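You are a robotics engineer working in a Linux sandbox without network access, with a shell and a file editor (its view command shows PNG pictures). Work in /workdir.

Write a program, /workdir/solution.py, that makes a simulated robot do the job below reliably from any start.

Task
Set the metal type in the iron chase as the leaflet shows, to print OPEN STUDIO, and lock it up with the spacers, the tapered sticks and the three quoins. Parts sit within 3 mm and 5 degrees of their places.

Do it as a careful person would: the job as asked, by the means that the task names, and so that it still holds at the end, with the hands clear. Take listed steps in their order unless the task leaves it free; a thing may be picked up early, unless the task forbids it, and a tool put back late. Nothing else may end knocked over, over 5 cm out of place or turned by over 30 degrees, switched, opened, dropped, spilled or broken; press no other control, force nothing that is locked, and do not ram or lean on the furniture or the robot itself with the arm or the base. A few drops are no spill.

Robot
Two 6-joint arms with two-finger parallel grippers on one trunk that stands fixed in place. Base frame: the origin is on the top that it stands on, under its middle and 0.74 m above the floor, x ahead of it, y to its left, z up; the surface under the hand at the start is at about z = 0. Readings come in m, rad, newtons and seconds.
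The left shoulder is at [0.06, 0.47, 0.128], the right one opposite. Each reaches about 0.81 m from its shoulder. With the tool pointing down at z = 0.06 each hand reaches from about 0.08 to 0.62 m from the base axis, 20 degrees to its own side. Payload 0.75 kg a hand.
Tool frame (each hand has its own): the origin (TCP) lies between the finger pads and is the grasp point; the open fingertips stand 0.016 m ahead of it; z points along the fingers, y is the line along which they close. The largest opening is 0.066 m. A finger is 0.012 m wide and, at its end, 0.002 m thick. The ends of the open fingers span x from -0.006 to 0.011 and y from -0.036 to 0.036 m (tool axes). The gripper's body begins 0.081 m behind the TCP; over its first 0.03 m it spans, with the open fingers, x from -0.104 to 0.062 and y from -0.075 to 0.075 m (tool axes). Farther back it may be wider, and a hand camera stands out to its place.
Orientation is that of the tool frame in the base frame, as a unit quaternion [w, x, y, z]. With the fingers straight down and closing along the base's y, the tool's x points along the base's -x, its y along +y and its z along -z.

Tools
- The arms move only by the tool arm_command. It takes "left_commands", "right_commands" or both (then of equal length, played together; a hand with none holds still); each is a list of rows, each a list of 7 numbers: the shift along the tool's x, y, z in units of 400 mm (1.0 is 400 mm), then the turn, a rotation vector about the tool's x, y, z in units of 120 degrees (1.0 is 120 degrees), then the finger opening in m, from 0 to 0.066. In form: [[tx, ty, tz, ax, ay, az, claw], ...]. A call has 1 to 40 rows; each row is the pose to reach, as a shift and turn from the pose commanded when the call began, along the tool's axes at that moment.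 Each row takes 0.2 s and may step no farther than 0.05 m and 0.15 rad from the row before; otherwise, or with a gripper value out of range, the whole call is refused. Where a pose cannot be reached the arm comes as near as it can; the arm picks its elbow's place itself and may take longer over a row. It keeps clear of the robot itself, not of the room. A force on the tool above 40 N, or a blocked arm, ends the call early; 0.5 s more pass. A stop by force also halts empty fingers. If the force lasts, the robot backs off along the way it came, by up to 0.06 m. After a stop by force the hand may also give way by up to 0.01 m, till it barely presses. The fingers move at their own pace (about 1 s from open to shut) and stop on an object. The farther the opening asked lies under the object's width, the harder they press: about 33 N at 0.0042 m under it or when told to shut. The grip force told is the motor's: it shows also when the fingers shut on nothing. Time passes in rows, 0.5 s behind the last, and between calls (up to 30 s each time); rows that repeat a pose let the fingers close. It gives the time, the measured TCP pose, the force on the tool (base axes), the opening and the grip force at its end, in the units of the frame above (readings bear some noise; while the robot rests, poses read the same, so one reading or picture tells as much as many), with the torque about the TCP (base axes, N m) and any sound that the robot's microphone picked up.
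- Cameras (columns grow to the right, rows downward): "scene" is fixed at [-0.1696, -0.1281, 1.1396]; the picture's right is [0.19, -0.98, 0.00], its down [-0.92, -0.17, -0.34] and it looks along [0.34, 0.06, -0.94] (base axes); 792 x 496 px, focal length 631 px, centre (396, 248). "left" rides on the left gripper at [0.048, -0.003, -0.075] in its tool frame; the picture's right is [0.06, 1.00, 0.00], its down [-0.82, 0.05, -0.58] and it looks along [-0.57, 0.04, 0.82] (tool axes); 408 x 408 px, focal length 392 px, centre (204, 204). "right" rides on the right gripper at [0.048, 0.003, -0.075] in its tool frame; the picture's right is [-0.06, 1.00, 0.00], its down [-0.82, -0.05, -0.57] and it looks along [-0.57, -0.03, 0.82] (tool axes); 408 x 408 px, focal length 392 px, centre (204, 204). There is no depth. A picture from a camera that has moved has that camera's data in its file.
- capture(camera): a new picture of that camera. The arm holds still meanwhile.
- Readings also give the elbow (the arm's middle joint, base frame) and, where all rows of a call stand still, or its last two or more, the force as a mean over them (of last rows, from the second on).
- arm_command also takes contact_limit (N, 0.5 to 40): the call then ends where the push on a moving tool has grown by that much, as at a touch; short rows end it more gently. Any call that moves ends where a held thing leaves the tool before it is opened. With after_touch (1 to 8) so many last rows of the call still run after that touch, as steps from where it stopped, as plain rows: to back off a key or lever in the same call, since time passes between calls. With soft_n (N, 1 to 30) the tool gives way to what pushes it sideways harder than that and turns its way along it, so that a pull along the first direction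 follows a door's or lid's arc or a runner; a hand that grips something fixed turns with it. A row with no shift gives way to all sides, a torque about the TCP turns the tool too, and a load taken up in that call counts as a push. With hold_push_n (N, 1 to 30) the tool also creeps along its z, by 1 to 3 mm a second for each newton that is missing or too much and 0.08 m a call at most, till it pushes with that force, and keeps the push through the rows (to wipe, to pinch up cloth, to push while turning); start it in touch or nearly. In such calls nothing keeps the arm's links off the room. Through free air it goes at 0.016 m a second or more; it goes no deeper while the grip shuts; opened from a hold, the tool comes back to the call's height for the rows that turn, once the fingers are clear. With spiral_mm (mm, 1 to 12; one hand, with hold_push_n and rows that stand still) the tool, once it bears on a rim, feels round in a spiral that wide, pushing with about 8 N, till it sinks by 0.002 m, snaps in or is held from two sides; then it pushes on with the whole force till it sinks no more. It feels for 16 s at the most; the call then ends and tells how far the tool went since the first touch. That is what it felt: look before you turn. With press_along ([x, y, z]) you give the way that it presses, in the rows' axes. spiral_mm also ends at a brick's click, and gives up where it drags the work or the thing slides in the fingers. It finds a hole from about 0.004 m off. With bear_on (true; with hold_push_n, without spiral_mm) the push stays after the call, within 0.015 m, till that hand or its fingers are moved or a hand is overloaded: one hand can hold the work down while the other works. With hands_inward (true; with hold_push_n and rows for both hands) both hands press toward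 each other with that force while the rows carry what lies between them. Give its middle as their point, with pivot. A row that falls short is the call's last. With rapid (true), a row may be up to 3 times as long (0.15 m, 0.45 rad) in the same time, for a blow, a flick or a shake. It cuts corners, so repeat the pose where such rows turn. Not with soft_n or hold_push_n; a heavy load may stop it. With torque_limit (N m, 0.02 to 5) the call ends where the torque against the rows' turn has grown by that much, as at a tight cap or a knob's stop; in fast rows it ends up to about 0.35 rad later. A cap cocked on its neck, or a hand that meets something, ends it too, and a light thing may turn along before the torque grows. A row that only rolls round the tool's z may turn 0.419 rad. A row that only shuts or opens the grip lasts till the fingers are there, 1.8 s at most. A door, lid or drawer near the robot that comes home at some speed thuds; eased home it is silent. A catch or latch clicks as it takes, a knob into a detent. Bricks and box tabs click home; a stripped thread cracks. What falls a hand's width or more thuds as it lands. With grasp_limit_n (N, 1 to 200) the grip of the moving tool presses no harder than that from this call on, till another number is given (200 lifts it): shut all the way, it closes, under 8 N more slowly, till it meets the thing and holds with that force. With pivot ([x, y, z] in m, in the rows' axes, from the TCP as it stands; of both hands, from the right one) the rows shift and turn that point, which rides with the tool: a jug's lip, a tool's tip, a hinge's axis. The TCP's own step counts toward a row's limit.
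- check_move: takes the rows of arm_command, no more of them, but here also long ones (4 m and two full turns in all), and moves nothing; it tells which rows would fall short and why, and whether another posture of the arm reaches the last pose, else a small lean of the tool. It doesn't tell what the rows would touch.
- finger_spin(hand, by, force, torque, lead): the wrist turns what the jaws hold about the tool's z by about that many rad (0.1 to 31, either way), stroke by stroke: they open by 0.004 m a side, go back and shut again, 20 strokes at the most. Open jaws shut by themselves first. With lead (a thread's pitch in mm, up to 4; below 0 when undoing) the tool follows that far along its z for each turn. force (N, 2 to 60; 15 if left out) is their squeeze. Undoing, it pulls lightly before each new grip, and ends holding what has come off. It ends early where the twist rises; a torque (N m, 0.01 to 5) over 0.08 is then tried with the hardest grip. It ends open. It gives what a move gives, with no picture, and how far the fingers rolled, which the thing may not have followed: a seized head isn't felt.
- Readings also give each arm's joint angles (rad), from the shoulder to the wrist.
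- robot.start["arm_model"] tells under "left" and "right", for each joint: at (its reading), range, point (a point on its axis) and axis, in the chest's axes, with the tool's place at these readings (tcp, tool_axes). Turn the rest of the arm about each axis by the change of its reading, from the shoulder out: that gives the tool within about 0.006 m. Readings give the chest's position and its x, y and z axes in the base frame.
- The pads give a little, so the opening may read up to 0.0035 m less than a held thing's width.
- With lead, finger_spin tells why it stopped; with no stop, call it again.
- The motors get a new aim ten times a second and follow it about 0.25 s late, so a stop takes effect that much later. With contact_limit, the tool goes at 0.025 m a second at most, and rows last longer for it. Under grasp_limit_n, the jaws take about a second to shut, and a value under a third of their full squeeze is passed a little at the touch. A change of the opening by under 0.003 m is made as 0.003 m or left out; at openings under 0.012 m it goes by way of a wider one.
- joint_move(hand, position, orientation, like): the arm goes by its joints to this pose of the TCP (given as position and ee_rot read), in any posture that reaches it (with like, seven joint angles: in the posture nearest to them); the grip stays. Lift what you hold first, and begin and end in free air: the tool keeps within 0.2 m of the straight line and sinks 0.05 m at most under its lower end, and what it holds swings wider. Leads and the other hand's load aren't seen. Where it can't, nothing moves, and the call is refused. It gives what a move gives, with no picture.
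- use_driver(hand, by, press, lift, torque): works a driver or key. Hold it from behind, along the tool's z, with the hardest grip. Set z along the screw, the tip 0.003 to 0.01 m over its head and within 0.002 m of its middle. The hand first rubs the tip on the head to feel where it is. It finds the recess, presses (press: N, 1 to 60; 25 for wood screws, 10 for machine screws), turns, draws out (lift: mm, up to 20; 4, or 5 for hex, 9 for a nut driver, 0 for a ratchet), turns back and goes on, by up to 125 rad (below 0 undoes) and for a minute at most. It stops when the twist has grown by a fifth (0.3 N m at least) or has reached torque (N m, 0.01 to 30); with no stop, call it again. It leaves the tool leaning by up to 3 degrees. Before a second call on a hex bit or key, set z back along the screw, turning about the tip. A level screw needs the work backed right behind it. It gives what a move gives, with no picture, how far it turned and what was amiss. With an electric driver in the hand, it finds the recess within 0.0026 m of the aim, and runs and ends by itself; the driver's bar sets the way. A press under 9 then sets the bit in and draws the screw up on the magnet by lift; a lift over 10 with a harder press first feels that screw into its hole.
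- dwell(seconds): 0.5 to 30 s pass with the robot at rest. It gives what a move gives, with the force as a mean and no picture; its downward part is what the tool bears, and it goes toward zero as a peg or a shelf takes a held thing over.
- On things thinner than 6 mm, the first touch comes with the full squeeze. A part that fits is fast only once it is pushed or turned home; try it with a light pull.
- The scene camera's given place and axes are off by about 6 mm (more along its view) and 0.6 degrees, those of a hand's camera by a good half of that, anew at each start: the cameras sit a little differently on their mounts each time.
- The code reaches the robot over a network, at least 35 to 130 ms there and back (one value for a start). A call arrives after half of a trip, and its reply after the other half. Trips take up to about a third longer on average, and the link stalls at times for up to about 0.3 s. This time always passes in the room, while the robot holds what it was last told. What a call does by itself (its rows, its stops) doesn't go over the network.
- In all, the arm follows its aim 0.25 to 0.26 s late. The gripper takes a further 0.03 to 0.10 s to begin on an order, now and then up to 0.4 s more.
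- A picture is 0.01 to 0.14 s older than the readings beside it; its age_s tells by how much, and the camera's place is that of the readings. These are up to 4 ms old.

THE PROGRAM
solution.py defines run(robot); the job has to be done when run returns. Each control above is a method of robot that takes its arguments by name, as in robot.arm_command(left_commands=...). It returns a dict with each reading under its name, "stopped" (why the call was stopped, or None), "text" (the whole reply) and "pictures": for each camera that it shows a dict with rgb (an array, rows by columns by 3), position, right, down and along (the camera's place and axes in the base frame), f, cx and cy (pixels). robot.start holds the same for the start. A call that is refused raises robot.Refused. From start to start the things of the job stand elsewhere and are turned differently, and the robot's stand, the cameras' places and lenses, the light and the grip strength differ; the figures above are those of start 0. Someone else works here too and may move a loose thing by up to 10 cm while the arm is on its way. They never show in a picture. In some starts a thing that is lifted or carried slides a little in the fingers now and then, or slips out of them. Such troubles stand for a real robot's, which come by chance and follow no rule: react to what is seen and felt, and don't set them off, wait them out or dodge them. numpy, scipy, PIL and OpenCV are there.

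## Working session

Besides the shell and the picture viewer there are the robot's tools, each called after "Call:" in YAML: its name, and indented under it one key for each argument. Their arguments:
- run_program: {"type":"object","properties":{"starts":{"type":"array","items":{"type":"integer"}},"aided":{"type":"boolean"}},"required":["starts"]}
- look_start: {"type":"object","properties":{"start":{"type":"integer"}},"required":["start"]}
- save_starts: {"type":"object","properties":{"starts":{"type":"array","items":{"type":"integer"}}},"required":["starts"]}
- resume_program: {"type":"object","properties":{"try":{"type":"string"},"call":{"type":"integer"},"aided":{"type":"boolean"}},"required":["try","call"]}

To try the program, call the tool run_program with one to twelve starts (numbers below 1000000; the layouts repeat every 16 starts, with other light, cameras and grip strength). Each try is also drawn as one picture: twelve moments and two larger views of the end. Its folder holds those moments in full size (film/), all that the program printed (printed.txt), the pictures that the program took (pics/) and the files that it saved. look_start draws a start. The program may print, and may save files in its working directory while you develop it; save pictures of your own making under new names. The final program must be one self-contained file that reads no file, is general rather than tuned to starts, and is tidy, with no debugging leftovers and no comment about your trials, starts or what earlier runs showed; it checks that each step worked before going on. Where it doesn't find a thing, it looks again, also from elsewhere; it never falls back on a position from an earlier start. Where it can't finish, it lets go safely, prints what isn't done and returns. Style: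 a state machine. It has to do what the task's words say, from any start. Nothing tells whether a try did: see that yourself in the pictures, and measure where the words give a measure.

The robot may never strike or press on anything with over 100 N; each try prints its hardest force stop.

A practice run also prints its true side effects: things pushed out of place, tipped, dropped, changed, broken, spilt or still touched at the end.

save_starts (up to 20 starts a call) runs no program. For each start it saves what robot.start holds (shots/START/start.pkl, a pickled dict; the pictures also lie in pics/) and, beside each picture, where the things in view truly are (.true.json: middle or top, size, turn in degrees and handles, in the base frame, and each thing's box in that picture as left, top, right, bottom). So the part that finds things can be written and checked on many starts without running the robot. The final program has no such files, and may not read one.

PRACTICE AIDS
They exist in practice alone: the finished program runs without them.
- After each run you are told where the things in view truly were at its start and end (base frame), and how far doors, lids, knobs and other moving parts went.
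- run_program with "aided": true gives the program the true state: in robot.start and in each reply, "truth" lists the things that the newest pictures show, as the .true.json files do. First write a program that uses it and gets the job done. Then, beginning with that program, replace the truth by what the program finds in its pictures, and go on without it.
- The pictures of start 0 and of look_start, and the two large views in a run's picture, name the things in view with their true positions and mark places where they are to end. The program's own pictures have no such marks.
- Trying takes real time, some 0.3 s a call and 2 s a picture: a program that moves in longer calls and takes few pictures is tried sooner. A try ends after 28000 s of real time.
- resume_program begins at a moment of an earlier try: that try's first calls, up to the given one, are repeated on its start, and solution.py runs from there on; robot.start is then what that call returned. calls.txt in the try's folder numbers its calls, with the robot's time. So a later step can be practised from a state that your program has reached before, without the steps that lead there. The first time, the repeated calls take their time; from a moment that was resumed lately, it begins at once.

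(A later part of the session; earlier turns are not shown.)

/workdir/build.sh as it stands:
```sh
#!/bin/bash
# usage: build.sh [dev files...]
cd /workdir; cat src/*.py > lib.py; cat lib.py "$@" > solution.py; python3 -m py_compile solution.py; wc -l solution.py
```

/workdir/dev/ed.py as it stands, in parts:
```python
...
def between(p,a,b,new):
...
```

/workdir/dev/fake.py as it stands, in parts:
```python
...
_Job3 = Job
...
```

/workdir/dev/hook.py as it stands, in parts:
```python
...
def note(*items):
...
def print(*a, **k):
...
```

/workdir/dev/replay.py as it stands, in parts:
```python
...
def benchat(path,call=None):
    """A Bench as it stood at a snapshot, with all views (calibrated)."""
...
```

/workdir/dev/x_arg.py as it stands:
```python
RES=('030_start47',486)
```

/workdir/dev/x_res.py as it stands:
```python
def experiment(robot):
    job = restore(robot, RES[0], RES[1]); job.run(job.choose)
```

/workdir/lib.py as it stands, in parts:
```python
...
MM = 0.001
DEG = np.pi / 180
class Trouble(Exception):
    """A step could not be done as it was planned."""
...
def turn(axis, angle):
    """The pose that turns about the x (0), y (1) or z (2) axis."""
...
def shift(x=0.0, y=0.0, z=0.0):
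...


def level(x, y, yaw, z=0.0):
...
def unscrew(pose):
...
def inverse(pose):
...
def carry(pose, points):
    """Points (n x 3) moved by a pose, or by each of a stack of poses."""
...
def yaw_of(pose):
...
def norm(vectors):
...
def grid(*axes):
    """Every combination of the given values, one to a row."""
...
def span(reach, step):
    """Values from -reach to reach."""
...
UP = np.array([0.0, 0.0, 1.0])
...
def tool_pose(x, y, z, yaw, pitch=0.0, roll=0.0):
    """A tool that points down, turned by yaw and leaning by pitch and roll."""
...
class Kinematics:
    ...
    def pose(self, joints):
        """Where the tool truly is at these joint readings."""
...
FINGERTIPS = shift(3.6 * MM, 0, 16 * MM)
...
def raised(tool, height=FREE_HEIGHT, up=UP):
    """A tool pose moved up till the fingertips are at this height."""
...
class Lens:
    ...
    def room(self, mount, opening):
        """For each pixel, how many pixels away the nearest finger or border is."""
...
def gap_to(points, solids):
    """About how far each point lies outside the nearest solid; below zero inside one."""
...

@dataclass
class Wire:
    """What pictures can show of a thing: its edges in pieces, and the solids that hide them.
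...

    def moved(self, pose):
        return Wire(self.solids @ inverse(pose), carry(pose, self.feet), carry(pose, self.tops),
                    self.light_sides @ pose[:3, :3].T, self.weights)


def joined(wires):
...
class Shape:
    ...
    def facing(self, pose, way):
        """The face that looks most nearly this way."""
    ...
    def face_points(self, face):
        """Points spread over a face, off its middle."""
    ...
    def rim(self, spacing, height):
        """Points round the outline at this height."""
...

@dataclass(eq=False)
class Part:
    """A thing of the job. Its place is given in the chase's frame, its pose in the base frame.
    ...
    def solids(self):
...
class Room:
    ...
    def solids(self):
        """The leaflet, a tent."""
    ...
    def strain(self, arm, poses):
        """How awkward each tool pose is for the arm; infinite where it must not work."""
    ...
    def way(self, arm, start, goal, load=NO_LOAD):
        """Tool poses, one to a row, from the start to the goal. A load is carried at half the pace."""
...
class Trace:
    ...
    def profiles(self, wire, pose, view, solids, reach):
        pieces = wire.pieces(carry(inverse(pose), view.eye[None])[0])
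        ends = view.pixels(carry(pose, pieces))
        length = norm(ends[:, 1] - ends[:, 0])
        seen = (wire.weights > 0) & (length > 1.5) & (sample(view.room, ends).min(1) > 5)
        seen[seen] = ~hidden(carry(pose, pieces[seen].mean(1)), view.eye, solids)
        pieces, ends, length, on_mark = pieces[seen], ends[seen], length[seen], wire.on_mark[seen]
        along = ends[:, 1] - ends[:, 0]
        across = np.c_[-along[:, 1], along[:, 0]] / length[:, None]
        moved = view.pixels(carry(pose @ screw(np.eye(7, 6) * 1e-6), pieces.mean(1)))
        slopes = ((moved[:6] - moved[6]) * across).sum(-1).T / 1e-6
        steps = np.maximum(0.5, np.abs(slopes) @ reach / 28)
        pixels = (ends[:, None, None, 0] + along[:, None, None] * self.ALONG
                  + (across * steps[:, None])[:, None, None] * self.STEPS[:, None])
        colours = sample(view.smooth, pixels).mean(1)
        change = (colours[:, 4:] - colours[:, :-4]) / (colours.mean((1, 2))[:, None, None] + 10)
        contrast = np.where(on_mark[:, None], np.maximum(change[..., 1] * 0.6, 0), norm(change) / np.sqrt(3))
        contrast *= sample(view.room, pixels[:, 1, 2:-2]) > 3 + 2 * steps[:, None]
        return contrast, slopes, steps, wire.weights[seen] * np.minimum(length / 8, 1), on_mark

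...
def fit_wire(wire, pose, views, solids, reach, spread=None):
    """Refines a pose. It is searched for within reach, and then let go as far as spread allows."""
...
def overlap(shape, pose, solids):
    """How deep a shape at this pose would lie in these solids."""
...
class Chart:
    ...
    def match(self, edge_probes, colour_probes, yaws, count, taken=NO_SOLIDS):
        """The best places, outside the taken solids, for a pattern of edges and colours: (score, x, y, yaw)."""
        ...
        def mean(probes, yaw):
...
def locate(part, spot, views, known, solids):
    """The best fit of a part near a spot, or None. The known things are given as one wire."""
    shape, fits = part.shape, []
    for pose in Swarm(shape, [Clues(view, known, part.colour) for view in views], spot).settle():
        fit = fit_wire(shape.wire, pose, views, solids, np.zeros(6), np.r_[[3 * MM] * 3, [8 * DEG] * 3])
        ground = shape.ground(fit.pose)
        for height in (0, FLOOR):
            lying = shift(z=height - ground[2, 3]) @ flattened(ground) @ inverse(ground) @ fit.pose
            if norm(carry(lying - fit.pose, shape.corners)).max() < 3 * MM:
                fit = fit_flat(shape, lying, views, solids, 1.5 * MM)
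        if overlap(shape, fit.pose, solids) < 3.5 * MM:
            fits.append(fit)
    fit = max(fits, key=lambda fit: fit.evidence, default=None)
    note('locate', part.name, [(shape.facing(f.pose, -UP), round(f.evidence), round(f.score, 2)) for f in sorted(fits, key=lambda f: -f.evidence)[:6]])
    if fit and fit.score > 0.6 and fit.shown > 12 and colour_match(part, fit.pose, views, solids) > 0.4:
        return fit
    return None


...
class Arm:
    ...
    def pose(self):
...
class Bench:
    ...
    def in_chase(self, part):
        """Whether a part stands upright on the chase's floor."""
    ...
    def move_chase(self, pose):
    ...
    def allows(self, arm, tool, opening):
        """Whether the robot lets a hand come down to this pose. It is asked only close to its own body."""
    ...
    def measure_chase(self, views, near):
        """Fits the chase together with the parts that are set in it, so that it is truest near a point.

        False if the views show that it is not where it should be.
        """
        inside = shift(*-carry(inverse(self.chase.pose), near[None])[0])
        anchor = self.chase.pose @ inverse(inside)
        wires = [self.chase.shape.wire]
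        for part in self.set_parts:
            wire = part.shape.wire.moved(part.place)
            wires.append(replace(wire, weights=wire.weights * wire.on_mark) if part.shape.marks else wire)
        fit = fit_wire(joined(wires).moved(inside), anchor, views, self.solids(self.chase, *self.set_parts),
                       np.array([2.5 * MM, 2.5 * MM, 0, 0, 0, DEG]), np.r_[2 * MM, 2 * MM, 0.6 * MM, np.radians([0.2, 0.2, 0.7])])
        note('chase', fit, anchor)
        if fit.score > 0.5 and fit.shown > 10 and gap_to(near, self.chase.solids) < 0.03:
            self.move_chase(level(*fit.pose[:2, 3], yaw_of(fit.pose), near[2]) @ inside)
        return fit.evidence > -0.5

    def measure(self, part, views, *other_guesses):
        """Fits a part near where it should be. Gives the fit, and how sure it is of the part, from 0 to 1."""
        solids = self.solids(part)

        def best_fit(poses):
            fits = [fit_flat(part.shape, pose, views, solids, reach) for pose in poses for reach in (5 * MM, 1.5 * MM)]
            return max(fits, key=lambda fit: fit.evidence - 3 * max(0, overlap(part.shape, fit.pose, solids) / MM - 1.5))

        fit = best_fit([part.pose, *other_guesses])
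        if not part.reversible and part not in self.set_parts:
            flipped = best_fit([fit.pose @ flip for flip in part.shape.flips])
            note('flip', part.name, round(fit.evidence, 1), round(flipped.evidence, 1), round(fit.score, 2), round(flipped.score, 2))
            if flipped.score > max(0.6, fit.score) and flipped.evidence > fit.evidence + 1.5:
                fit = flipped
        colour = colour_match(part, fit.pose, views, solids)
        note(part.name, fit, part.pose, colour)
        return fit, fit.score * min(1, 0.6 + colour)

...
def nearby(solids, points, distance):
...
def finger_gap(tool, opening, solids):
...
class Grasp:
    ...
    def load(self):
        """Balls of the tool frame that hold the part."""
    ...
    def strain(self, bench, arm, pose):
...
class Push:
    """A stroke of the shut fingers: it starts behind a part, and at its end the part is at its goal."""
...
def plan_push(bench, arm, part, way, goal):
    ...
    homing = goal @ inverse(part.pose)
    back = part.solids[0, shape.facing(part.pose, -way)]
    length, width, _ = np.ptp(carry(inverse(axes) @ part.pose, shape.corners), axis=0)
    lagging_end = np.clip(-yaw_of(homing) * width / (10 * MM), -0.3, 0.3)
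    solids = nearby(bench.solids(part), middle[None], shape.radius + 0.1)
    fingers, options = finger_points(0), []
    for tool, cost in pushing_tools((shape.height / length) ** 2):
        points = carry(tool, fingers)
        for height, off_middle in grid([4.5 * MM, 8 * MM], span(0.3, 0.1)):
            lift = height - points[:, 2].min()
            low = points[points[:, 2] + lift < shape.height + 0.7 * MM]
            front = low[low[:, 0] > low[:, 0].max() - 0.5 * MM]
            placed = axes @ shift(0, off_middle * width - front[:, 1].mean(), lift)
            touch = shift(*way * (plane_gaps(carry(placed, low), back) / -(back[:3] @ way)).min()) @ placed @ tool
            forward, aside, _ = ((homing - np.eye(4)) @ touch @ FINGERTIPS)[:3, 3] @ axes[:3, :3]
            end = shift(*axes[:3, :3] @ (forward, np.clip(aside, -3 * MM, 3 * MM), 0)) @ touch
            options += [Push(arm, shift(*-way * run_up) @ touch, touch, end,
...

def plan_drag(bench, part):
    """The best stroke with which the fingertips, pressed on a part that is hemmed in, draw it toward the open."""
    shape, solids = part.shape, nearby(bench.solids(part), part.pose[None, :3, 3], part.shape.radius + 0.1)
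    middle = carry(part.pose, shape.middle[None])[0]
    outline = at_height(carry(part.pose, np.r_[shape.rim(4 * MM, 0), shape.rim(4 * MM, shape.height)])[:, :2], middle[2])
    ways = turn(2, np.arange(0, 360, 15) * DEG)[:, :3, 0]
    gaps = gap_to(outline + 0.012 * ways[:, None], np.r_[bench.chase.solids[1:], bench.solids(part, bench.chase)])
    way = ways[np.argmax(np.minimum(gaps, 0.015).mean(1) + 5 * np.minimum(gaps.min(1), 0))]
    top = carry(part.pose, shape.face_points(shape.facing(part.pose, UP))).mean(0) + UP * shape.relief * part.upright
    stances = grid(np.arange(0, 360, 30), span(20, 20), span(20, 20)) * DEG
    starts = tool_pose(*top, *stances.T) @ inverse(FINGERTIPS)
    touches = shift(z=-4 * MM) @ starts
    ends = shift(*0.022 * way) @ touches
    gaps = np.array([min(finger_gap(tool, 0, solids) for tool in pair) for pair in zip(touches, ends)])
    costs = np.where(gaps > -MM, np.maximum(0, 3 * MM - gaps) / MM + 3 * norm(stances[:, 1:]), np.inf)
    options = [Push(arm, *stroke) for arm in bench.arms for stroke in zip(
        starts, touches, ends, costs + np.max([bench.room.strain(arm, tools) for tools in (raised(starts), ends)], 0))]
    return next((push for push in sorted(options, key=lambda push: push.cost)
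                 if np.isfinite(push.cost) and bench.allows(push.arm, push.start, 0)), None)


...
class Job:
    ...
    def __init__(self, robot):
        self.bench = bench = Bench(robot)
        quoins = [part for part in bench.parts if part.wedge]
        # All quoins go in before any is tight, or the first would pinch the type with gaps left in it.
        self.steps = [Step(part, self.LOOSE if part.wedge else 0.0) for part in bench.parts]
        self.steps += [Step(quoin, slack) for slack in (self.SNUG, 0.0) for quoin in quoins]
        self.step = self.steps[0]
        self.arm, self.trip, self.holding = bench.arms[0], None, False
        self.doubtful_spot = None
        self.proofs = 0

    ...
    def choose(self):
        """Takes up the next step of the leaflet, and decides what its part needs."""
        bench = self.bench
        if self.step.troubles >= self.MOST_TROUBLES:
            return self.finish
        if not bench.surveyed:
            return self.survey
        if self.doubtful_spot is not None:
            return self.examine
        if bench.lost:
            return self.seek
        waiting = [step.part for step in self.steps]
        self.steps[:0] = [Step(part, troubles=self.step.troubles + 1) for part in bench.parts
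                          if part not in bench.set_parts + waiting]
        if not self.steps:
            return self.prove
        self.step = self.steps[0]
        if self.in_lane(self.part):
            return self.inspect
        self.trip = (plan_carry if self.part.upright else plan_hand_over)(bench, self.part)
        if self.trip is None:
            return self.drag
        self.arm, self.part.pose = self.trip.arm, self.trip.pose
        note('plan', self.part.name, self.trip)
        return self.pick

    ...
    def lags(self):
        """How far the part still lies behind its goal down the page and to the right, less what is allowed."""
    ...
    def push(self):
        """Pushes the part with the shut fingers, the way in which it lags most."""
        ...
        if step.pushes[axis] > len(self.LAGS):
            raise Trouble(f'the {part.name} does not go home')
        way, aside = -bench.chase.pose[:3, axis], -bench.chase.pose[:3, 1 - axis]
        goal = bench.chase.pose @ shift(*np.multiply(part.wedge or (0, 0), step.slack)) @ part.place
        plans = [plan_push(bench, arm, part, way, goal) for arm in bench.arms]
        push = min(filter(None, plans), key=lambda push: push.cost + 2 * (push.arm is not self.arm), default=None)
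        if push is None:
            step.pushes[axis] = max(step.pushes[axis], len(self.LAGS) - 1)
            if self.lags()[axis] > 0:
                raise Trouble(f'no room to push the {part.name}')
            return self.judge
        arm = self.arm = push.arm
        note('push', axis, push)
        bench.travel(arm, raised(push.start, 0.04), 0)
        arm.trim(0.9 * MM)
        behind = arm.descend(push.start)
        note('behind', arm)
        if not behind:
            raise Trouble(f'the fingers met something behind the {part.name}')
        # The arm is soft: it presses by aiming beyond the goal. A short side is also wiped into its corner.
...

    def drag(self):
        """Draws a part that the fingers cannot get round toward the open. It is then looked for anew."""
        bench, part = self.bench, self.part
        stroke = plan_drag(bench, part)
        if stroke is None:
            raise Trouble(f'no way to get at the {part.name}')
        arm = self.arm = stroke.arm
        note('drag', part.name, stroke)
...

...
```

```bash
cd /workdir && cat > /tmp/cs.py <<'E'
import re,glob,numpy as np
rows=[]
for f in sorted(glob.glob('runs/02[3-9]_*/log.txt')+glob.glob('runs/030_*/log.txt')):
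    for l in open(f):
        m=re.match(r'(\d+) chase s([\d.]+) n(\d+) d\[(.*?)\]',l)
        if m: rows.append((f,int(m[1]),float(m[2]),int(m[3]),m[4]))
s=np.array([r[2] for r in rows]); print(len(s),np.percentile(s,[0,0.5,1,2,5,10,50]))
for r in sorted(rows,key=lambda r:r[2])[:40]: print(r)
E
python3 /tmp/cs.py; grep -n "chase s\|FAKE\|PRINT" runs/034_start45/log.txt | head -50 | cut -c1-160; cat dev/replay.py
```

```text
2064 [0.4  0.53 0.56 0.61 0.68 0.73 0.86]
('runs/030_start36/log.txt', 105, 0.4, 1, ' 0.  0. -0.')
('runs/030_start53/log.txt', 96, 0.4, 1, ' 0.   0.1 -0. ')
('runs/030_start36/log.txt', 1028, 0.41, 3, '0.2 0.9 0.1')
('runs/030_start39/log.txt', 80, 0.43, 2, '-0.4 -0.1  0. ')
('runs/025_start21/log.txt', 76, 0.45, 2, ' 0.  -0.1 -0. ')
('runs/029_start52/log.txt', 73, 0.48, 3, '-0.  -0.5 -0. ')
('runs/023_start2/log.txt', 74, 0.5, 2, '-0.   0.5 -0. ')
('runs/025_start26/log.txt', 184, 0.5, 3, '-0.4 -0.5 -0.1')
('runs/029_start60/log.txt', 148, 0.52, 6, '-0.4 -0.6 -0.1')
('runs/025_start26/log.txt', 382, 0.53, 109, '-0.3  0.1  0.9')
('runs/029_start73/log.txt', 150, 0.53, 1, '-0.  -0.1 -0. ')
('runs/030_start15/log.txt', 172, 0.53, 4, '-0.1  0.4 -0. ')
('runs/025_start20/log.txt', 181, 0.54, 90, ' 0.3 -0.5 -0.9')
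('runs/029_start60/log.txt', 443, 0.54, 81, ' 0.4 -0.2  0. ')
('runs/030_start48/log.txt', 942, 0.54, 4, '-0.4 -0.6  0.1')
('runs/023_start9/log.txt', 80, 0.55, 3, '-0.4 -0.1  0. ')
('runs/029_start71/log.txt', 188, 0.55, 7, '-0.1 -0.5 -0.1')
('runs/030_start15/log.txt', 944, 0.55, 106, '-0.3 -0.   0.2')
('runs/025_start16/log.txt', 349, 0.56, 107, '0.7 0.3 0.9')
('runs/025_start19/log.txt', 871, 0.56, 15, ' 0.5 -0.5  0.2')
('runs/025_start20/log.txt', 164, 0.56, 63, '-0.9  0.6  0.2')
('runs/025_start21/log.txt', 510, 0.56, 144, ' 0.1 -0.3  0.3')
('runs/023_start11/log.txt', 779, 0.57, 27, '1.4 1.  0. ')
('runs/023_start8/log.txt', 81, 0.57, 3, '-0.7 -1.2  0.1')
('runs/025_start23/log.txt', 612, 0.57, 8, '0.3 0.2 0.1')
('runs/029_start60/log.txt', 380, 0.57, 120, ' 0.9 -0.1  0.1')
('runs/030_start53/log.txt', 688, 0.57, 154, '-0.4  0.2  0.6')
('runs/025_start16/log.txt', 306, 0.58, 105, ' 0.2 -0.2  0.6')
('runs/030_start48/log.txt', 125, 0.58, 4, '-0.2 -0.6  0. ')
('runs/023_start6/log.txt', 703, 0.59, 153, ' 0.1 -0.   0.1')
('runs/023_start8/log.txt', 461, 0.59, 42, ' 0.1 -0.2 -0.3')
('runs/023_start8/log.txt', 693, 0.59, 3, '-0.3  0.2 -0. ')
('runs/025_start17/log.txt', 717, 0.59, 21, ' 0.2 -0.3  0.1')
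('runs/025_start21/log.txt', 598, 0.59, 118, ' 0.3 -0.4 -0. ')
('runs/029_start30/log.txt', 981, 0.59, 87, '-0.1 -0.2  0.5')
('runs/023_start12/log.txt', 608, 0.6, 116, '0.1 0.3 0.3')
('runs/023_start8/log.txt', 117, 0.6, 16, '-0.3 -0.7  0.1')
('runs/029_start60/log.txt', 1119, 0.6, 136, ' 0.3 -0.1  0.4')
('runs/023_start8/log.txt', 146, 0.61, 5, '-0.3  0.  -0. ')
('runs/025_start19/log.txt', 829, 0.61, 128, ' 0.3 -0.1  0.3')
25:131 PRINT FAKE chase 0 0.03 141 0
30:144 PRINT Trouble: forced drop of the short spacer.
32:153 chase s0.16 n161 d[-1.6  4.  -0.1][ 0.1 -0.   0.7]
39:179 chase s0.56 n2 d[-0.  -0.3 -0. ][ 0.  0. -0.]
43:188 chase s0.90 n35 d[ 0.2 -0.4  0. ][-0.   0.  -0.3]
49:197 chase s0.92 n38 d[-0.1  0.4  0.1][0.1 0.  0.3]
56:207 chase s0.60 n15 d[ 0.1 -0.7  0.1][-0.  -0.   0.1]
60:218 chase s0.89 n56 d[-0.5  0.1 -0. ][ 0.  -0.   0.1]
66:226 chase s0.91 n62 d[ 0.3  0.4 -0.2][-0.   0.1 -0.3]
70:226 PRINT FAKE chase 2 0.01 198 0
75:237 chase s0.47 n30 d[-1.8 -3.6  0.3][0.1 0.  0.3]
79:246 chase s0.43 n62 d[-4.4 -3.5  0.2][ 0.1 -0.  -0.2]
85:257 chase s0.46 n72 d[ 1.8 -3.3 -0.1][ 0.1 -0.  -0.2]
92:267 chase s0.46 n28 d[-2.8 -2.5 -0.1][-0.  0.  0.]
96:275 chase s0.45 n40 d[-4.  -2.8 -0.2][-0.1 -0.  -0. ]
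102:283 chase s0.31 n85 d[ 1.7 -3.3  0.2][ 0.  -0.1 -0.1]
103:283 PRINT Trouble: the chase is not where it was.
104:293 chase s0.39 n289 d[-3.7 -2.7 -0.1][-0.   0.  -0.1]
111:300 PRINT Trouble: the short spacer was hemmed in.
113:308 chase s0.54 n140 d[ 3.8 -3.   0.1][-0.1 -0.1 -0.3]
118:329 chase s0.53 n86 d[-0.5  0.5 -0. ][-0.   0.   0.2]
121:341 chase s0.58 n52 d[-0.1 -0.3  0.2][ 0. -0. -0.]
126:351 chase s0.53 n55 d[-0.2  0.6  0.2][-0.  0.  0.]
129:359 chase s0.60 n33 d[ 1.6 -0.6 -0.2][-0.   0.   0.2]
142:376 chase s0.49 n93 d[0.3 0.1 0.2][-0.   0.  -0.2]
147:383 chase s0.49 n70 d[-0.7  0.1  0.2][-0.   0.   0.2]
152:391 chase s0.59 n102 d[-1.2 -0.3  0.6][-0.1  0.  -0.3]
161:495 chase s0.62 n44 d[-0.7 -0.2  0.2][-0.  -0.   0.1]
168:504 chase s0.50 n109 d[ 0.8 -0.2 -0. ][0.1 0.1 0.3]
173:513 chase s0.56 n89 d[-0.1  0.5  0.1][-0.1  0.   0.1]
176:524 PRINT Trouble: the short spacer was hemmed in.
178:532 chase s0.65 n96 d[-0.8 -0.4  0.4][-0. -0.  0.]
184:539 PRINT Trouble: the short spacer was hemmed in.
186:546 chase s0.50 n104 d[ 2.1 -0.1 -0.1][ 0.   0.  -0.1]
191:570 chase s0.59 n70 d[-1.9  0.3 -0.1][0.  0.  0.1]
194:577 chase s0.61 n34 d[ 0.2  0.3 -0. ][ 0.   0.  -0.2]
203:585 PRINT Trouble: the short spacer was not gripped.
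204:592 chase s0.61 n66 d[1.6 0.2 0.1][-0.   0.  -0.1]
211:597 PRINT Trouble: the short spacer was hemmed in.
213:604 chase s0.44 n109 d[-0.6 -0.3 -0.3][ 0.  0. -0.]
217:645 chase s0.58 n85 d[-1.1 -0.5  0.1][-0.1  0.1  0.1]
222:652 chase s0.47 n97 d[-1.4 -0.2  0.1][0. 0. 0.]
225:659 chase s0.64 n68 d[-1.4  0.2 -0. ][ 0.  -0.  -0.1]
230:673 chase s0.52 n87 d[-1.9 -0.5  0.1][0.  0.1 0. ]
233:682 chase s0.29 n28 d[ 2.2  0.1 -0.2][-0.   0.   0.2]
241:749 PRINT Trouble: the short spacer was not gripped.
242:756 chase s0.92 n105 d[-0.1  0.1 -0. ][-0.   0.  -0.3]
252:775 chase s0.91 n113 d[ 0.  -0.   0.2][-0.   0.1 -0.1]
257:784 chase s0.85 n102 d[-0.7  0.2  0.1][-0.2  0.1  0.1]
262:792 chase s0.89 n87 d[ 0.5 -0.5 -0.1][-0.   0.1  0. ]
"""Rebuild arms and views from a recorded run."""
import sys,pickle,re
sys.path.insert(0,'/workdir')
import lib
lib.note=lambda *a:None
from lib import *
np.set_printoptions(precision=3, suppress=True, linewidth=200)
class Stub:
    class Refused(Exception): pass
Bench.allows=lambda b,arm,tool,o: b.room.body_clearance(tool)>0.02
def load(path):
    d=pickle.load(open(path+'/rec.pkl','rb')); rec=d['rec']
    r=Stub(); r.start=rec[0][2]
    arms={h:Arm(r,h) for h in ('left','right')}; views=[]
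    for n,(name,kw,rep) in enumerate(rec[1:],1):
        if isinstance(rep,tuple): continue
        if name=='capture':
            if kw['camera'] in arms:
                v=View(arms[kw['camera']],rep['pictures'][kw['camera']]); v.n=n; views.append(v)
        elif 'left_position' in rep:
            for a in arms.values(): a.take(rep)
    return list(arms.values()),views,d
def mosaic(views,z,cell=0.001,x=(-0.1,0.72),y=(-0.62,0.6)):
    X,Y=np.meshgrid(np.arange(x[1],x[0],-cell),np.arange(y[1],y[0],-cell),indexing='ij')
    P=np.stack([X,Y,np.full_like(X,z)],-1); out=np.zeros(X.shape+(3,),np.uint8); best=np.zeros(X.shape)
    for v in views:
        px=v.pixels(P); s=v.eye-P; q=(s[...,2]/norm(s))**6/norm(s)*(sample(v.room,px)>10)
        m=q>best; out[m]=sample(v.rgb,px)[m]; best[m]=q[m]
    return out
def loadcal(path):
    arms,views,d=load(path); e,tools,wood,n=pickle.load(open(path+'/cal.pkl','rb'))
    for a,x,w in zip(arms,e,wood): a.kinematics.adopt(x); a.wood=w
    for v,t,k in zip(views,tools,n): v.settle(inverse(v.arm.kinematics.pose(v.joints))@t); v.matches=k
    return arms,views,d
def draw(im,px,col=(0,255,255),sc=1,closed=True):
    cv2.polylines(im,[(np.clip((px+.5)*sc-.5,-1e4,1e4)*16).round().astype(np.int32)],closed,col,1,cv2.LINE_AA,4)
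def big(rgb,sc,gamma=1): return cv2.resize((255*(rgb/255.)**gamma).astype(np.uint8),None,fx=sc,fy=sc,interpolation=cv2.INTER_CUBIC)
def benchat(path,call=None):
    """A Bench as it stood at a snapshot, with all views (calibrated)."""
    arms,views,d=load(path)
    for a,e,w in zip(arms,d['errors'],d['wood']): a.kinematics.adopt(e); a.wood=w; a.lose_aim()
    for v in views: v.settle()
    b=Bench(arms[0].robot); b.arms=arms; b.room.set_leaflet(d['leaflet'])
    snap=d['snaps'][max(k for k in d['snaps'] if k<=(call or 1e9))]
    for k,(p,pose) in enumerate(zip([b.chase]+b.parts,snap['poses'] if call else d['poses'])):
        p.lost=snap['lost'][k] if 'lost' in snap else pose is None
        if pose is not None: p.pose=pose
    b.set_parts=[b.parts[k] for k in snap['done']]
    return b,views,d
def overlay(b,views,name='view/a.png',z=0.016,cell=0.001,x=(-0.1,0.72),y=(-0.62,0.6)):
    im=mosaic(views,z,cell,x,y)
    for p in [b.chase]+b.parts:
        if not p.lost:
            P=carry(p.pose,at_height(p.shape.outline,0)); draw(im,np.c_[(y[1]-P[:,1])/cell,(x[1]-P[:,0])/cell])
    cv2.imwrite(name,im[...,::-1])
def drawwire(im,v,shape,pose,col=(0,255,0),sc=1):
    pieces=shape.wire.pieces(carry(inverse(pose),v.eye[None])[0])
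    ok=~hidden(carry(pose,pieces.mean(1)),v.eye,shape.wire.solids@inverse(pose))
    for e in pieces[ok]: draw(im,v.pixels(carry(pose,e)),col,sc,False)
def sheet(ims,cols=3,name='view/a.png'):
    ims=list(ims); cols=min(cols,len(ims))
    while len(ims)%cols: ims.append(ims[0]*0)
    cv2.imwrite(name,np.vstack([np.hstack(ims[k:k+cols]) for k in range(0,len(ims),cols)])[...,::-1])
def crop(im,centre,half):
    x,y=np.round(centre).astype(int); return np.pad(im,((half*4,half*4),(half*4,half*4),(0,0)))[np.clip(y,0,len(im))+3*half:np.clip(y,0,len(im))+5*half,np.clip(x,0,len(im))+3*half:np.clip(x,0,len(im))+5*half].copy()
```

```bash
cd /workdir && cp -r src src_v3 && cat > /tmp/e.py <<'E'
from dev.ed import *
# 1: marks seen edge-on tell nothing
sub('50_shapes', """    def moved(self, pose):
        return Wire(""", """    def weights_from(self, eye):
        \"\"\"The pieces' weights. A mark that is seen nearly edge-on tells nothing.\"\"\"
        normals, sight = np.cross(self.light_sides, self.feet[:, 1] - self.feet[:, 0]), eye - self.feet[:, 0]
        squareness = (normals * sight).sum(-1) / (norm(normals) * norm(sight) + 1e-12)
        return self.weights * np.where(self.on_mark, np.clip(4 * (squareness - 0.3), 0, 1), 1)

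    def moved(self, pose):
        return Wire(""")
sub('56_fit', """        pieces = wire.pieces(carry(inverse(pose), view.eye[None])[0])
""", """        eye = carry(inverse(pose), view.eye[None])[0]
        pieces, weights = wire.pieces(eye), wire.weights_from(eye)
""")
sub('56_fit', "seen = (wire.weights > 0) &", "seen = (weights > 0) &")
sub('56_fit', "wire.weights[seen] * np.minimum", "weights[seen] * np.minimum")
sub('58_tumbled', "fit.score > 0.6 and fit.shown > 12 and", "fit.score > 0.6 and fit.evidence > 10 and")
# 2: chase
between('70_bench', "        fit = fit_wire(joined(wires).moved(inside), anchor", "    def measure(self, part", """        wire, solids = joined(wires).moved(inside), self.solids(self.chase, *self.set_parts)
        reach, spread = np.r_[2.5 * MM, 2.5 * MM, 0, 0, 0, DEG], np.r_[2 * MM, 2 * MM, 0.6 * MM, np.radians([0.2, 0.2, 0.7])]
        fit = fit_wire(wire, anchor, views, solids, reach, spread)
        if fit.score < 0.6:
            shifted = fit_wire(wire, anchor, views, solids, 5 * reach, spread)
            note('wide', shifted, anchor)
            fit = shifted if shifted.score > 0.72 and shifted.shown > 25 else fit
        note('chase', fit, anchor)
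        if fit.score > 0.5 and fit.shown > 10 and gap_to(near, self.chase.solids) < 0.03:
            self.move_chase(level(*fit.pose[:2, 3], yaw_of(fit.pose), near[2]) @ inside)
        return (0.49 - fit.score) * fit.shown < 0.7

""")
E
./py /tmp/e.py && ./build.sh dev/hook.py && cat > /tmp/t1.py <<'E'
import re,glob,sys
from dev.replay import *
import lib
def nt(*a):
    if a[0] in('wide','chase'):
        e=unscrew(inverse(a[2])@a[1].pose); print('   ',a[0],'s%.2f n%.0f'%(a[1].score,a[1].shown),(e[:2]/MM).round(1),round(e[5]/DEG,1),end=' |')
lib.note=nt
cases={}
for f in sorted(glob.glob('runs/02[3-9]_*/log.txt')+glob.glob('runs/030_*/log.txt')):
    for l in open(f):
        m=re.match(r'(\d+) chase s([\d.]+) n(\d+) d\[(.*?)\]',l)
        if m and float(m[2])<0.6 and int(m[3])>5: cases.setdefault(f[:-8],[]).append((int(m[1]),float(m[2]),int(m[3])))
cases['runs/034_start45']=[(237,.47,30),(246,.43,62),(257,.46,72),(267,.46,28),(275,.45,40)]
for path,cs in cases.items():
    for call,s,n in cs:
        b,views,d=benchat(path,call)
        v=[v for v in views if v.n==call]
        snap=d['snaps'][max(k for k in d['snaps'] if k<=call)]
        part=b.parts[snap['steps'][0][0]] if snap.get('steps') else next((p for p in b.parts if p not in b.set_parts),b.parts[-1])
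        part.lost=True
        print(path,call,s,n,end=''); print(b.measure_chase(v,(b.chase.pose@part.place)[:3,3]))
E
./py /tmp/t1.py
```

```text
2573 solution.py
runs/023_start11 779 0.57 27    wide s0.59 n27 [-0.1  0.1] 0.1 |    chase s0.59 n27 [-0.1  0.1] 0.1 |True
runs/023_start6 703 0.59 153    wide s0.53 n169 [ 0.1 -0. ] -0.2 |    chase s0.53 n169 [0.1 0. ] -0.2 |True
runs/023_start8 461 0.59 42    wide s0.37 n63 [ 0.2 -0.2] -0.3 |    chase s0.39 n63 [ 0.1 -0.2] -0.2 |False
runs/025_start16 306 0.58 105    wide s0.53 n115 [ 0.3 -0.2] -0.4 |    chase s0.50 n112 [-0.1 -0.2] -0.1 |True
runs/025_start16 349 0.56 107    wide s0.53 n113 [0.7 0.3] -0.2 |    chase s0.53 n113 [0.7 0.3] -0.3 |True
runs/025_start17 717 0.59 21    wide s0.60 n23 [ 0.2 -0.3] 0.7 |    chase s0.55 n23 [ 0.2 -0.3] 0.7 |True
runs/025_start19 871 0.56 15    wide s0.51 n17 [ 0.4 -0.6] 0.4 |    chase s0.51 n17 [ 0.5 -0.5] 0.4 |True
runs/025_start20 164 0.56 63    chase s0.79 n20 [ 2.1 -0.4] 0.0 |True
runs/025_start20 181 0.54 90    chase s0.67 n27 [-0.5 -0.9] -0.1 |True
runs/025_start21 510 0.56 144    wide s0.51 n151 [ 0.1 -0.3] 0.2 |    chase s0.48 n151 [ 0.1 -0.3] 0.2 |False
runs/025_start21 598 0.59 118    wide s0.50 n137 [ 0.2 -0.4] -0.1 |    chase s0.51 n137 [ 0.3 -0.4] -0.1 |True
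runs/025_start23 612 0.57 8    wide s0.51 n11 [0.3 0.1] -0.0 |    chase s0.47 n11 [0.3 0.1] -0.0 |True
runs/025_start26 382 0.53 109    wide s0.52 n115 [-0.3  0.1] 0.2 |    chase s0.51 n115 [-0.3  0.1] 0.3 |True
runs/029_start30 981 0.59 87    wide s0.52 n102 [-0.2 -0.3] -0.1 |    chase s0.52 n102 [-0.2 -0.2] -0.1 |True
runs/029_start60 148 0.52 6    wide s0.51 n8 [-1.1 -0.6] -0.1 |    chase s0.52 n8 [-0.4 -0.6] 0.2 |True
runs/029_start60 380 0.57 120    wide s0.49 n131 [1.5 0.3] -0.3 |    chase s0.50 n132 [ 0.9 -0.2] 0.1 |True
runs/029_start60 443 0.54 81    wide s0.62 n81 [-1.4  0.6] -0.2 |    chase s0.53 n81 [-1.4  0.6] -0.2 |True
runs/029_start71 188 0.55 7    chase s0.62 n9 [-0.1 -0.4] 0.0 |True
runs/030_start15 944 0.55 106    wide s0.49 n120 [-0.3  0. ] 0.0 |    chase s0.49 n120 [-0.3 -0. ] 0.0 |True
runs/030_start53 688 0.57 154    wide s0.51 n159 [-0.4  0.2] 0.1 |    chase s0.51 n159 [-0.4  0.2] 0.1 |True
runs/034_start45 237 0.47 30    wide s0.89 n18 [-9.9 -4. ] -0.1 |    chase s0.47 n30 [-1.8 -3.6] 0.3 |False
runs/034_start45 246 0.43 62    wide s0.86 n60 [-9.6 -2.6] -0.1 |    chase s0.86 n60 [-9.6 -2.6] -0.1 |True
runs/034_start45 257 0.46 72    wide s0.61 n64 [-9.4 -3.3] -0.0 |    chase s0.34 n85 [ 1.8 -3.3] -0.1 |False
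runs/034_start45 267 0.46 28    wide s0.58 n25 [-9.6 -2.3] 0.1 |    chase s0.46 n28 [-2.8 -2.5] 0.0 |False
runs/034_start45 275 0.45 40    wide s0.87 n40 [-9.8 -3.1] -0.1 |    chase s0.87 n40 [-9.8 -3.1] -0.1 |True
```

```bash
cd /workdir && cat > /tmp/e.py <<'E'
from dev.ed import *
sub('70_bench', "shifted.score > 0.72 and shifted.shown > 25 else", "shifted.score > fit.score + 0.15 and shifted.shown > 15 else")
sub('70_bench', "return (0.49 - fit.score) * fit.shown < 0.7", "return (0.43 - fit.score) * fit.shown < 0.5")
# 3, 4: pushes in tight places
sub('75_plan', "for height, off_middle in grid([4.5 * MM, 8 * MM], span(0.3, 0.1)):", "for height, off_middle in grid([4.5 * MM, 8 * MM, shape.height - 5 * MM], span(0.3, 0.1)):")
between('75_plan', "def plan_drag(bench, part):", None, '''def way_out(bench, part):
    """The level direction in which a part has most room."""
    shape = part.shape
    outline = carry(part.pose, np.r_[shape.rim(4 * MM, 0), shape.rim(4 * MM, shape.height)])
    outline[:, 2] = carry(part.pose, shape.middle[None])[0, 2]
    ways = turn(2, np.arange(0, 360, 15) * DEG)[:, :3, 0]
    gaps = gap_to(outline + 0.012 * ways[:, None], np.r_[bench.chase.solids[1:], bench.solids(part, bench.chase)])
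    return ways[np.argmax(np.minimum(gaps, 0.015).mean(1) + 5 * np.minimum(gaps.min(1), 0))]


def plan_drag(bench, part, way):
    """The best stroke with which the fingertips, pressed on top of a part, draw it this way."""
    shape, solids = part.shape, nearby(bench.solids(part), part.pose[None, :3, 3], part.shape.radius + 0.1)
    top = carry(part.pose, shape.face_points(shape.facing(part.pose, UP))).mean(0) + UP * shape.relief * part.upright
    length, *stances = grid([0.022, 0.014], np.arange(0, 360, 30) * DEG, span(20, 20) * DEG, span(20, 20) * DEG).T
    starts = tool_pose(*top, *stances) @ inverse(FINGERTIPS)
    touches = shift(z=-4 * MM) @ starts
    ends = shift(*np.outer(way, length)) @ touches
    gaps = np.array([min(finger_gap(tool, 0, solids) for tool in pair) for pair in zip(touches, ends)])
    costs = np.where(gaps > -MM, np.maximum(0, 3 * MM - gaps) / MM + 3 * np.hypot(*stances[1:]) - 400 * length, np.inf)
    options = [Push(arm, *stroke) for arm in bench.arms for stroke in zip(
        starts, touches, ends, costs + np.max([bench.room.strain(arm, tools) for tools in (raised(starts), ends)], 0))]
    return next((push for push in sorted(options, key=lambda push: push.cost)
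                 if np.isfinite(push.cost) and bench.allows(push.arm, push.start, 0)), None)


''')
sub('80_job', """            if self.lags()[axis] > 0:
                raise Trouble(f'no room to push the {part.name}')
            return self.judge
""", """            return self.make_room if self.lags()[axis] > 0 else self.judge
""")
sub('80_job', """        if self.trip is None:
            return self.drag
""", """        if self.trip is None:
            self.drag_way = way_out(bench, self.part)
            return self.drag
""")
sub('80_job', "        self.doubtful_spot = None\n        self.proofs", "        self.doubtful_spot = self.drag_way = None\n        self.proofs")
between('80_job', "    def drag(self):", "        if stroke is None:", '''    def make_room(self):
        """A part that the fingers cannot get behind goes home before the part behind it, or is drawn home."""
        bench, part = self.bench, self.part
        self.drag_way = way = -bench.chase.pose[:3, np.argmax(self.lags())]
        self.step.pushes = [0, 0]
        behind = [step for step in self.steps[1:] if step.part is not part and bench.in_chase(step.part)
                  and overlap(part.shape, shift(*-way * 0.01) @ part.pose, step.part.solids) > 2 * MM]
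        if not behind:
            return self.drag
        self.step.troubles += 1
        self.steps.insert(0, self.steps.pop(self.steps.index(behind[0])))
        return self.choose

    def drag(self):
        """Draws a part that the fingers cannot get round along by its top. It is then looked for anew."""
        bench, part = self.bench, self.part
        stroke = plan_drag(bench, part, self.drag_way)
''')
sub('80_job', "@dataclass\nclass Step:", "@dataclass(eq=False)\nclass Step:")
E
./py /tmp/e.py && ./build.sh dev/hook.py && grep -n "O block\|U block\|PRINT" runs/034_start46/log.txt | cut -c1-150 | sed -n 30,75p
```

```text
2590 solution.py
333:669 flip U block 18.8 17.9 0.65 0.62
334:669 U block s0.65 n60 d[0. 0. 0.][-0.  -0.1  0. ] 1
336:674 O block s0.92 n52 d[ 0.1  0.3 -0. ][-0. -0.  0.] 0.9921
338:674 PRINT Trouble: no room to push the O block.
346:684 O block s0.90 n146 d[-0.1 -0.1  0. ][0.  0.  0.1] 0.9943
350:684 flip U block 22.9 21.5 0.62 0.6
351:684 U block s0.62 n77 d[-0.2  0.   0.1][ 0.   0.1 -0. ] 1
353:689 O block s0.94 n52 d[ 0.   0.2 -0. ][-0. -0.  0.] 0.992
355:689 PRINT Trouble: no room to push the O block.
363:699 O block s0.90 n146 d[-0.  -0.2  0. ][ 0.   0.  -0.1] 0.9946
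367:699 flip U block 20.9 20.7 0.6 0.59
368:699 U block s0.60 n77 d[ 0.1 -0.  -0.1][-0.  -0.1  0. ] 1
370:704 O block s0.94 n52 d[ 0.1  0.2 -0. ][-0.  -0.   0.1] 0.9878
372:704 PRINT Trouble: the O block does not go home.
380:714 O block s0.90 n146 d[-0.1 -0.2  0. ][ 0.   0.  -0.1] 0.9968
384:714 flip U block 21.8 21.2 0.61 0.6
385:714 U block s0.61 n77 d[-0.1  0.   0. ][ 0.   0.2 -0. ] 1
387:719 O block s0.94 n52 d[0.1 0.2 0. ][-0.  -0.   0.1] 0.9901
389:719 PRINT Trouble: no room to push the O block.
397:729 O block s0.90 n145 d[-0.1 -0.2  0. ][ 0.   0.  -0.2] 0.9969
401:729 flip U block 21.8 20.5 0.61 0.59
402:729 U block s0.61 n77 d[0.1 0.  0.1][ 0.  0. -0.] 1
404:734 O block s0.94 n52 d[ 0.   0.2 -0. ][ 0.  -0.   0.1] 0.9902
406:734 PRINT Trouble: no room to push the O block.
414:744 O block s0.90 n146 d[ 0.  -0.2  0. ][ 0.   0.  -0.2] 0.9957
418:744 flip U block 23.2 22.8 0.63 0.62
419:744 U block s0.63 n77 d[-0.1 -0.  -0.2][ 0.  0. -0.] 1
421:749 O block s0.94 n52 d[-0.   0.1 -0. ][-0.  -0.   0.1] 0.9884
423:749 PRINT Trouble: the O block does not go home.
431:759 O block s0.91 n146 d[-0.  -0.1  0. ][0.  0.  0.1] 0.9965
435:759 flip U block 20.1 20.5 0.59 0.59
436:759 U block s0.59 n77 d[-0.1  0.   0. ][-0.  -0.1  0. ] 1
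438:764 O block s0.94 n52 d[0.  0.2 0. ][-0.  -0.   0.2] 0.993
440:764 PRINT Trouble: no room to push the O block.
448:774 O block s0.90 n146 d[-0.1 -0.2  0. ][ 0.   0.  -0.4] 0.9956
452:774 flip U block 21.2 20.9 0.6 0.6
453:774 U block s0.60 n77 d[ 0.2 -0.   0. ][-0.  -0.1  0. ] 1
455:779 O block s0.94 n52 d[ 0.1  0.2 -0. ][-0.  -0.   0.1] 0.9869
457:779 PRINT Trouble: no room to push the O block.
458:783 PRINT Not done: O block, I block, D block, U block, T block, S block, short stick, long stick, green quoin, red quoin, blue quoin.
459:783 PRINT real 774 s, cpu 148 s, done 9
```

```bash
cd /workdir && cat > /tmp/e.py <<'E'
from dev.ed import *
sub('80_job', "        self.step = self.steps[0]\n        if self.in_lane", "        self.step = next((step for step in self.steps if not step.part.upright), self.steps[0])\n        if self.in_lane")
E
./py /tmp/e.py && python3 - <<'E'
import pickle
for s in (43,46,34):
    d=pickle.load(open(f'/workdir/runs/034_start{s}/rec.pkl','rb')); print(s,sorted(d['snaps']))
E
grep -n "PRINT" runs/034_start46/log.txt | head -12; grep -n "PRINT\|locate" runs/034_start34/log.txt | cut -c1-170| head -22
echo "RES=('034_start43',925)" > dev/x_arg.py; ./build.sh dev/hook.py dev/x_res.py dev/x_arg.py
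```

```text
43 [0, 67, 72, 103, 110, 120, 148, 179, 211, 224, 233, 266, 296, 327, 354, 368, 378, 417, 430, 436, 464, 489, 518, 534, 541, 569, 604, 617, 626, 661, 685, 714, 745, 765, 772, 849, 858, 871, 892, 917, 925, 931, 940, 946, 955, 961, 970, 976]
46 [0, 65, 72, 88, 96, 107, 113, 121, 148, 161, 170, 188, 213, 227, 234, 262, 296, 327, 355, 376, 412, 458, 498, 531, 559, 585, 610, 630, 638, 648, 669, 675, 684, 690, 699, 705, 714, 720, 729, 735, 744, 750, 759, 765, 774, 780]
34 [0, 133, 163, 172, 186, 216, 242, 272, 303, 356, 387, 416, 433, 445, 455, 461, 467, 473, 483, 486, 495, 498, 507, 511, 520, 523, 532, 535, 541, 579, 591, 600, 612]
25:72 PRINT FAKE chase 0 0.012 63 0
30:87 PRINT Trouble: forced drop of the short spacer.
36:112 PRINT Trouble: the short spacer is not where it was.
65:160 PRINT Trouble: forced drop of the long spacer.
98:226 PRINT Trouble: forced drop of the star block.
306:610 PRINT FAKE chase 12 0.072 280 9
315:629 PRINT Trouble: the U block did not come down on the bare table.
338:674 PRINT Trouble: no room to push the O block.
355:689 PRINT Trouble: no room to push the O block.
372:704 PRINT Trouble: the O block does not go home.
389:719 PRINT Trouble: no room to push the O block.
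406:734 PRINT Trouble: no room to push the O block.
25:133 PRINT FAKE chase 0 0.017 152 0
34:150 PRINT Trouble: the short spacer met something on its way down.
158:416 PRINT FAKE chase 6 0.023 14 -13
163:432 PRINT Trouble: forced drop of the O block.
164:445 locate O block [(2, 32, 0.72), (0, 31, 0.7), (0, 8, 0.41), (2, 8, 0.41), (4, 4, 0.46), (4, 1, 0.4)]
170:460 PRINT Trouble: the O block is not where it was.
180:472 PRINT Trouble: the O block is not where it was.
191:485 PRINT Trouble: the O block is not where it was.
201:497 PRINT Trouble: the O block is not where it was.
212:510 PRINT Trouble: the O block is not where it was.
222:522 PRINT Trouble: the O block is not where it was.
233:534 PRINT Trouble: the O block is not where it was.
242:541 locate O block [(2, 14, 0.51), (0, 12, 0.49), (2, 12, 0.45), (0, 12, 0.45), (4, 7, 0.52), (4, 7, 0.51)]
243:567 locate O block [(3, 2, 0.5), (4, 2, 0.52), (2, 2, 0.5), (0, 2, 0.5), (1, 2, 0.49), (5, 0, 0.33)]
245:579 locate O block [(0, 9, 0.64), (2, 9, 0.63), (2, -1, 0.33), (0, -4, 0.32)]
251:590 PRINT Trouble: the O block was not gripped.
257:611 PRINT Trouble: the O block was not gripped.
258:615 PRINT Not done: O block, star block, thin strip, O block, I block, D block, U block, T block, S block, short stick, long stick, green quoin, red quoin, blue quoin
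259:615 PRINT real 663 s, cpu 136 s, done 6
2593 solution.py
```

Call:
resume_program:
  try: "034_start43"
  call: 925

```text
start 43: the program ran to its end; ended at 1833 s after 206 calls; force stops 0; side effects: none; picture: runs/035_start43/film.png
truly, at the start (base frame, m): iron chase middle [0.203, -0.047, 0.012], turned 67.0 degrees; long spacer bar middle [0.502, -0.375, 0.008], turned 72.0 degrees; star block middle [0.083, 0.136, 0.012], turned 2.0 degrees; letter n block middle [0.38, 0.396, 0.012], turned -30.0 degrees; letter e block middle [0.251, 0.303, 0.012], turned 125.0 degrees; letter p block middle [0.387, 0.157, 0.012], turned 46.0 degrees; letter o block middle [0.304, 0.152, 0.012], turned -176.0 degrees; star block middle [0.044, 0.297, 0.012], turned 64.0 degrees; letter o block middle [0.142, 0.167, 0.012], turned -168.0 degrees; letter i block middle [0.223, 0.156, 0.012], turned -54.0 degrees; letter d block middle [0.464, 0.126, 0.012], turned 159.0 degrees; letter u block middle [0.361, 0.227, 0.012], turned 54.0 degrees; letter t block middle [0.401, 0.091, 0.012], turned 136.0 degrees; letter s block middle [0.159, 0.323, 0.012], turned -157.0 degrees; thin spacer strip middle [0.179, -0.278, 0.008], turned -123.0 degrees; long tapered stick middle [0.336, -0.311, 0.008], turned 4.0 degrees
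truly, at the end (base frame, m): iron chase middle [0.203, -0.047, 0.012], turned 67.0 degrees; short spacer bar middle [0.145, -0.127, 0.016], turned 67.0 degrees; long spacer bar middle [0.135, -0.033, 0.016], turned -113.0 degrees; star block middle [0.137, -0.103, 0.02], turned -113.0 degrees; letter n block middle [0.147, -0.079, 0.02], turned 67.0 degrees; letter e block middle [0.158, -0.055, 0.02], turned 67.0 degrees; letter p block middle [0.167, -0.033, 0.02], turned 67.0 degrees; letter o block middle [0.177, -0.008, 0.02], turned 67.0 degrees; star block middle [0.187, 0.015, 0.02], turned 67.0 degrees; letter o block middle [0.185, -0.119, 0.02], turned 67.0 degrees; letter i block middle [0.193, -0.099, 0.02], turned 67.0 degrees; letter d block middle [0.202, -0.079, 0.02], turned 67.0 degrees; letter u block middle [0.212, -0.054, 0.02], turned 67.0 degrees; letter t block middle [0.223, -0.029, 0.02], turned 67.0 degrees; letter s block middle [0.233, -0.006, 0.02], turned 67.0 degrees; thin spacer strip middle [0.185, -0.054, 0.016], turned -113.0 degrees
The forme is set and locked up.
real 146 s, cpu 17 s, done 20
```

```bash
cd /workdir && cut -c1-170 runs/035_start43/log.txt | head -24; echo "RES=('034_start46',648)" > dev/x_arg.py; ./build.sh dev/hook.py dev/x_res.py dev/x_arg.py
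```

```text
932 chase s0.92 n292 d[-0.2 -0.7  0.8][-0.   0.2 -0.1]
932 flip long stick 10.7 4.9 0.81 0.65
932 long stick s0.81 n24 d[ 0.3 -0.4 -0. ][ 0.  -0.   0.3] 0.9897
932 offset mean[16.8  0.7] max[19.9  1.1]
932 push 0 left cost5.4 lean0 face[ 0.3 19.1  0. ] way[-17.8   6.9]
937 behind l miss[-0.  -0.5  0.3] F[ 0. -1.  3.] w0.0
938 pushed l miss[-7.1 -1.4 -2.6] F[  7.8 -15.6   0.1] w0.0 1.08
942 chase s0.92 n326 d[-0.4  0.6  0.4][-0.   0.1  0.1]
942 flip long stick 8.3 4.7 0.91 0.87
942 long stick s0.91 n15 d[ 7.4  0.6 -0. ][0.  0.  6.1] 0.9898
942 offset mean[6.1 0.7] max[11.9  2.3]
942 push 0 left cost7.9 lean14 face[-2.7 -8.4  0.5] way[-8.7  1.6]
946 behind l miss[-1.3 -0.3 -0.8] F[ 0.  -1.4  3. ] w0.0
947 pushed l miss[-5.6 -1.3 -1.7] F[  7.6 -15.8  -1.2] w0.0 -1.808
951 chase s0.91 n352 d[0.3 0.1 0.4][0.  0.  0.1]
951 flip long stick 10.4 6.4 0.92 0.8
951 long stick s0.92 n18 d[0.7 1.6 0. ][-0.  -0.  -3.1] 0.9893
951 offset mean[0.6 0.6] max[1.8 0.9]
951 plan green quoin right cost0.2 w36 lean0 
955 flip green quoin 10.2 4.4 0.83 0.64
955 green quoin s0.83 n22 d[-0.2  0.5  0. ][-0.   0.  -0.4] 0.9986
958 grip r miss[-0.1 -0.6  0.7] F[1.  0.7 6.4] w35.5 0.036
962 held s0.89 n12 d[ 0.1 -0.3  0.9][ 1.6 -0.  -0. ] r miss[ 2.2 -0.9  1.3] F[ -5.9 -13.2  -3.4] w35.5
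962 chase s0.77 n16 d[0.3 0.2 0. ][-0.  -0.  -0.2]
2593 solution.py
```

Call:
resume_program:
  try: "034_start46"
  call: 648

```text
start 46: the program ran to its end; ended at 1726 s after 420 calls; force stops 0; side effects: none; picture: runs/036_start46/film.png
truly, at the start (base frame, m): iron chase middle [0.285, -0.07, 0.012], turned -90.0 degrees; short spacer bar middle [0.072, -0.13, 0.008], turned -58.0 degrees; long spacer bar middle [0.323, -0.266, 0.008], turned -159.0 degrees; star block middle [0.141, 0.328, 0.012], turned -148.0 degrees; letter n block middle [0.306, 0.412, 0.012], turned -129.0 degrees; letter e block middle [0.447, -0.071, 0.012], turned 69.0 degrees; letter p block middle [0.113, 0.03, 0.012], turned 7.0 degrees; letter o block middle [0.057, 0.333, 0.012], turned 13.0 degrees; star block middle [0.391, 0.218, 0.012], turned 97.0 degrees; letter o block middle [0.303, 0.308, 0.012], turned -128.0 degrees; letter i block middle [0.386, 0.126, 0.012], turned -114.0 degrees; letter d block middle [0.208, 0.247, 0.012], turned 60.0 degrees; letter u block middle [0.403, 0.304, 0.012], turned -31.0 degrees; letter t block middle [0.42, 0.08, 0.012], turned 95.0 degrees; letter s block middle [0.098, 0.128, 0.012], turned -19.0 degrees; thin spacer strip middle [0.537, -0.395, 0.008], turned -70.0 degrees
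truly, at the end (base frame, m): iron chase middle [0.285, -0.07, 0.012], turned -90.0 degrees; short spacer bar middle [0.307, 0.026, 0.016], turned -90.0 degrees; long spacer bar middle [0.353, -0.057, 0.016], turned -90.0 degrees; star block middle [0.324, -0.122, 0.02], turned -90.0 degrees; letter n block middle [0.324, -0.019, 0.02], turned -90.0 degrees; letter e block middle [0.324, -0.046, 0.02], turned -90.0 degrees; letter p block middle [0.324, -0.069, 0.02], turned -90.0 degrees; letter o block middle [0.324, -0.096, 0.02], turned 90.0 degrees; star block middle [0.324, 0.007, 0.02], turned 90.0 degrees; letter o block middle [0.274, 0.003, 0.02], turned -90.0 degrees; letter i block middle [0.274, -0.019, 0.02], turned -90.0 degrees; letter d block middle [0.274, -0.04, 0.02], turned -90.0 degrees; letter u block middle [0.274, -0.067, 0.02], turned -90.0 degrees; letter t block middle [0.274, -0.094, 0.02], turned -90.0 degrees; letter s block middle [0.274, -0.12, 0.02], turned -90.0 degrees; thin spacer strip middle [0.299, -0.057, 0.016], turned 90.0 degrees
The forme is set and locked up.
real 338 s, cpu 62 s, done 20
```

```bash
cd /workdir; ./build.sh dev/hook.py dev/drop.py dev/fake.py
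```

```text
2634 solution.py
```

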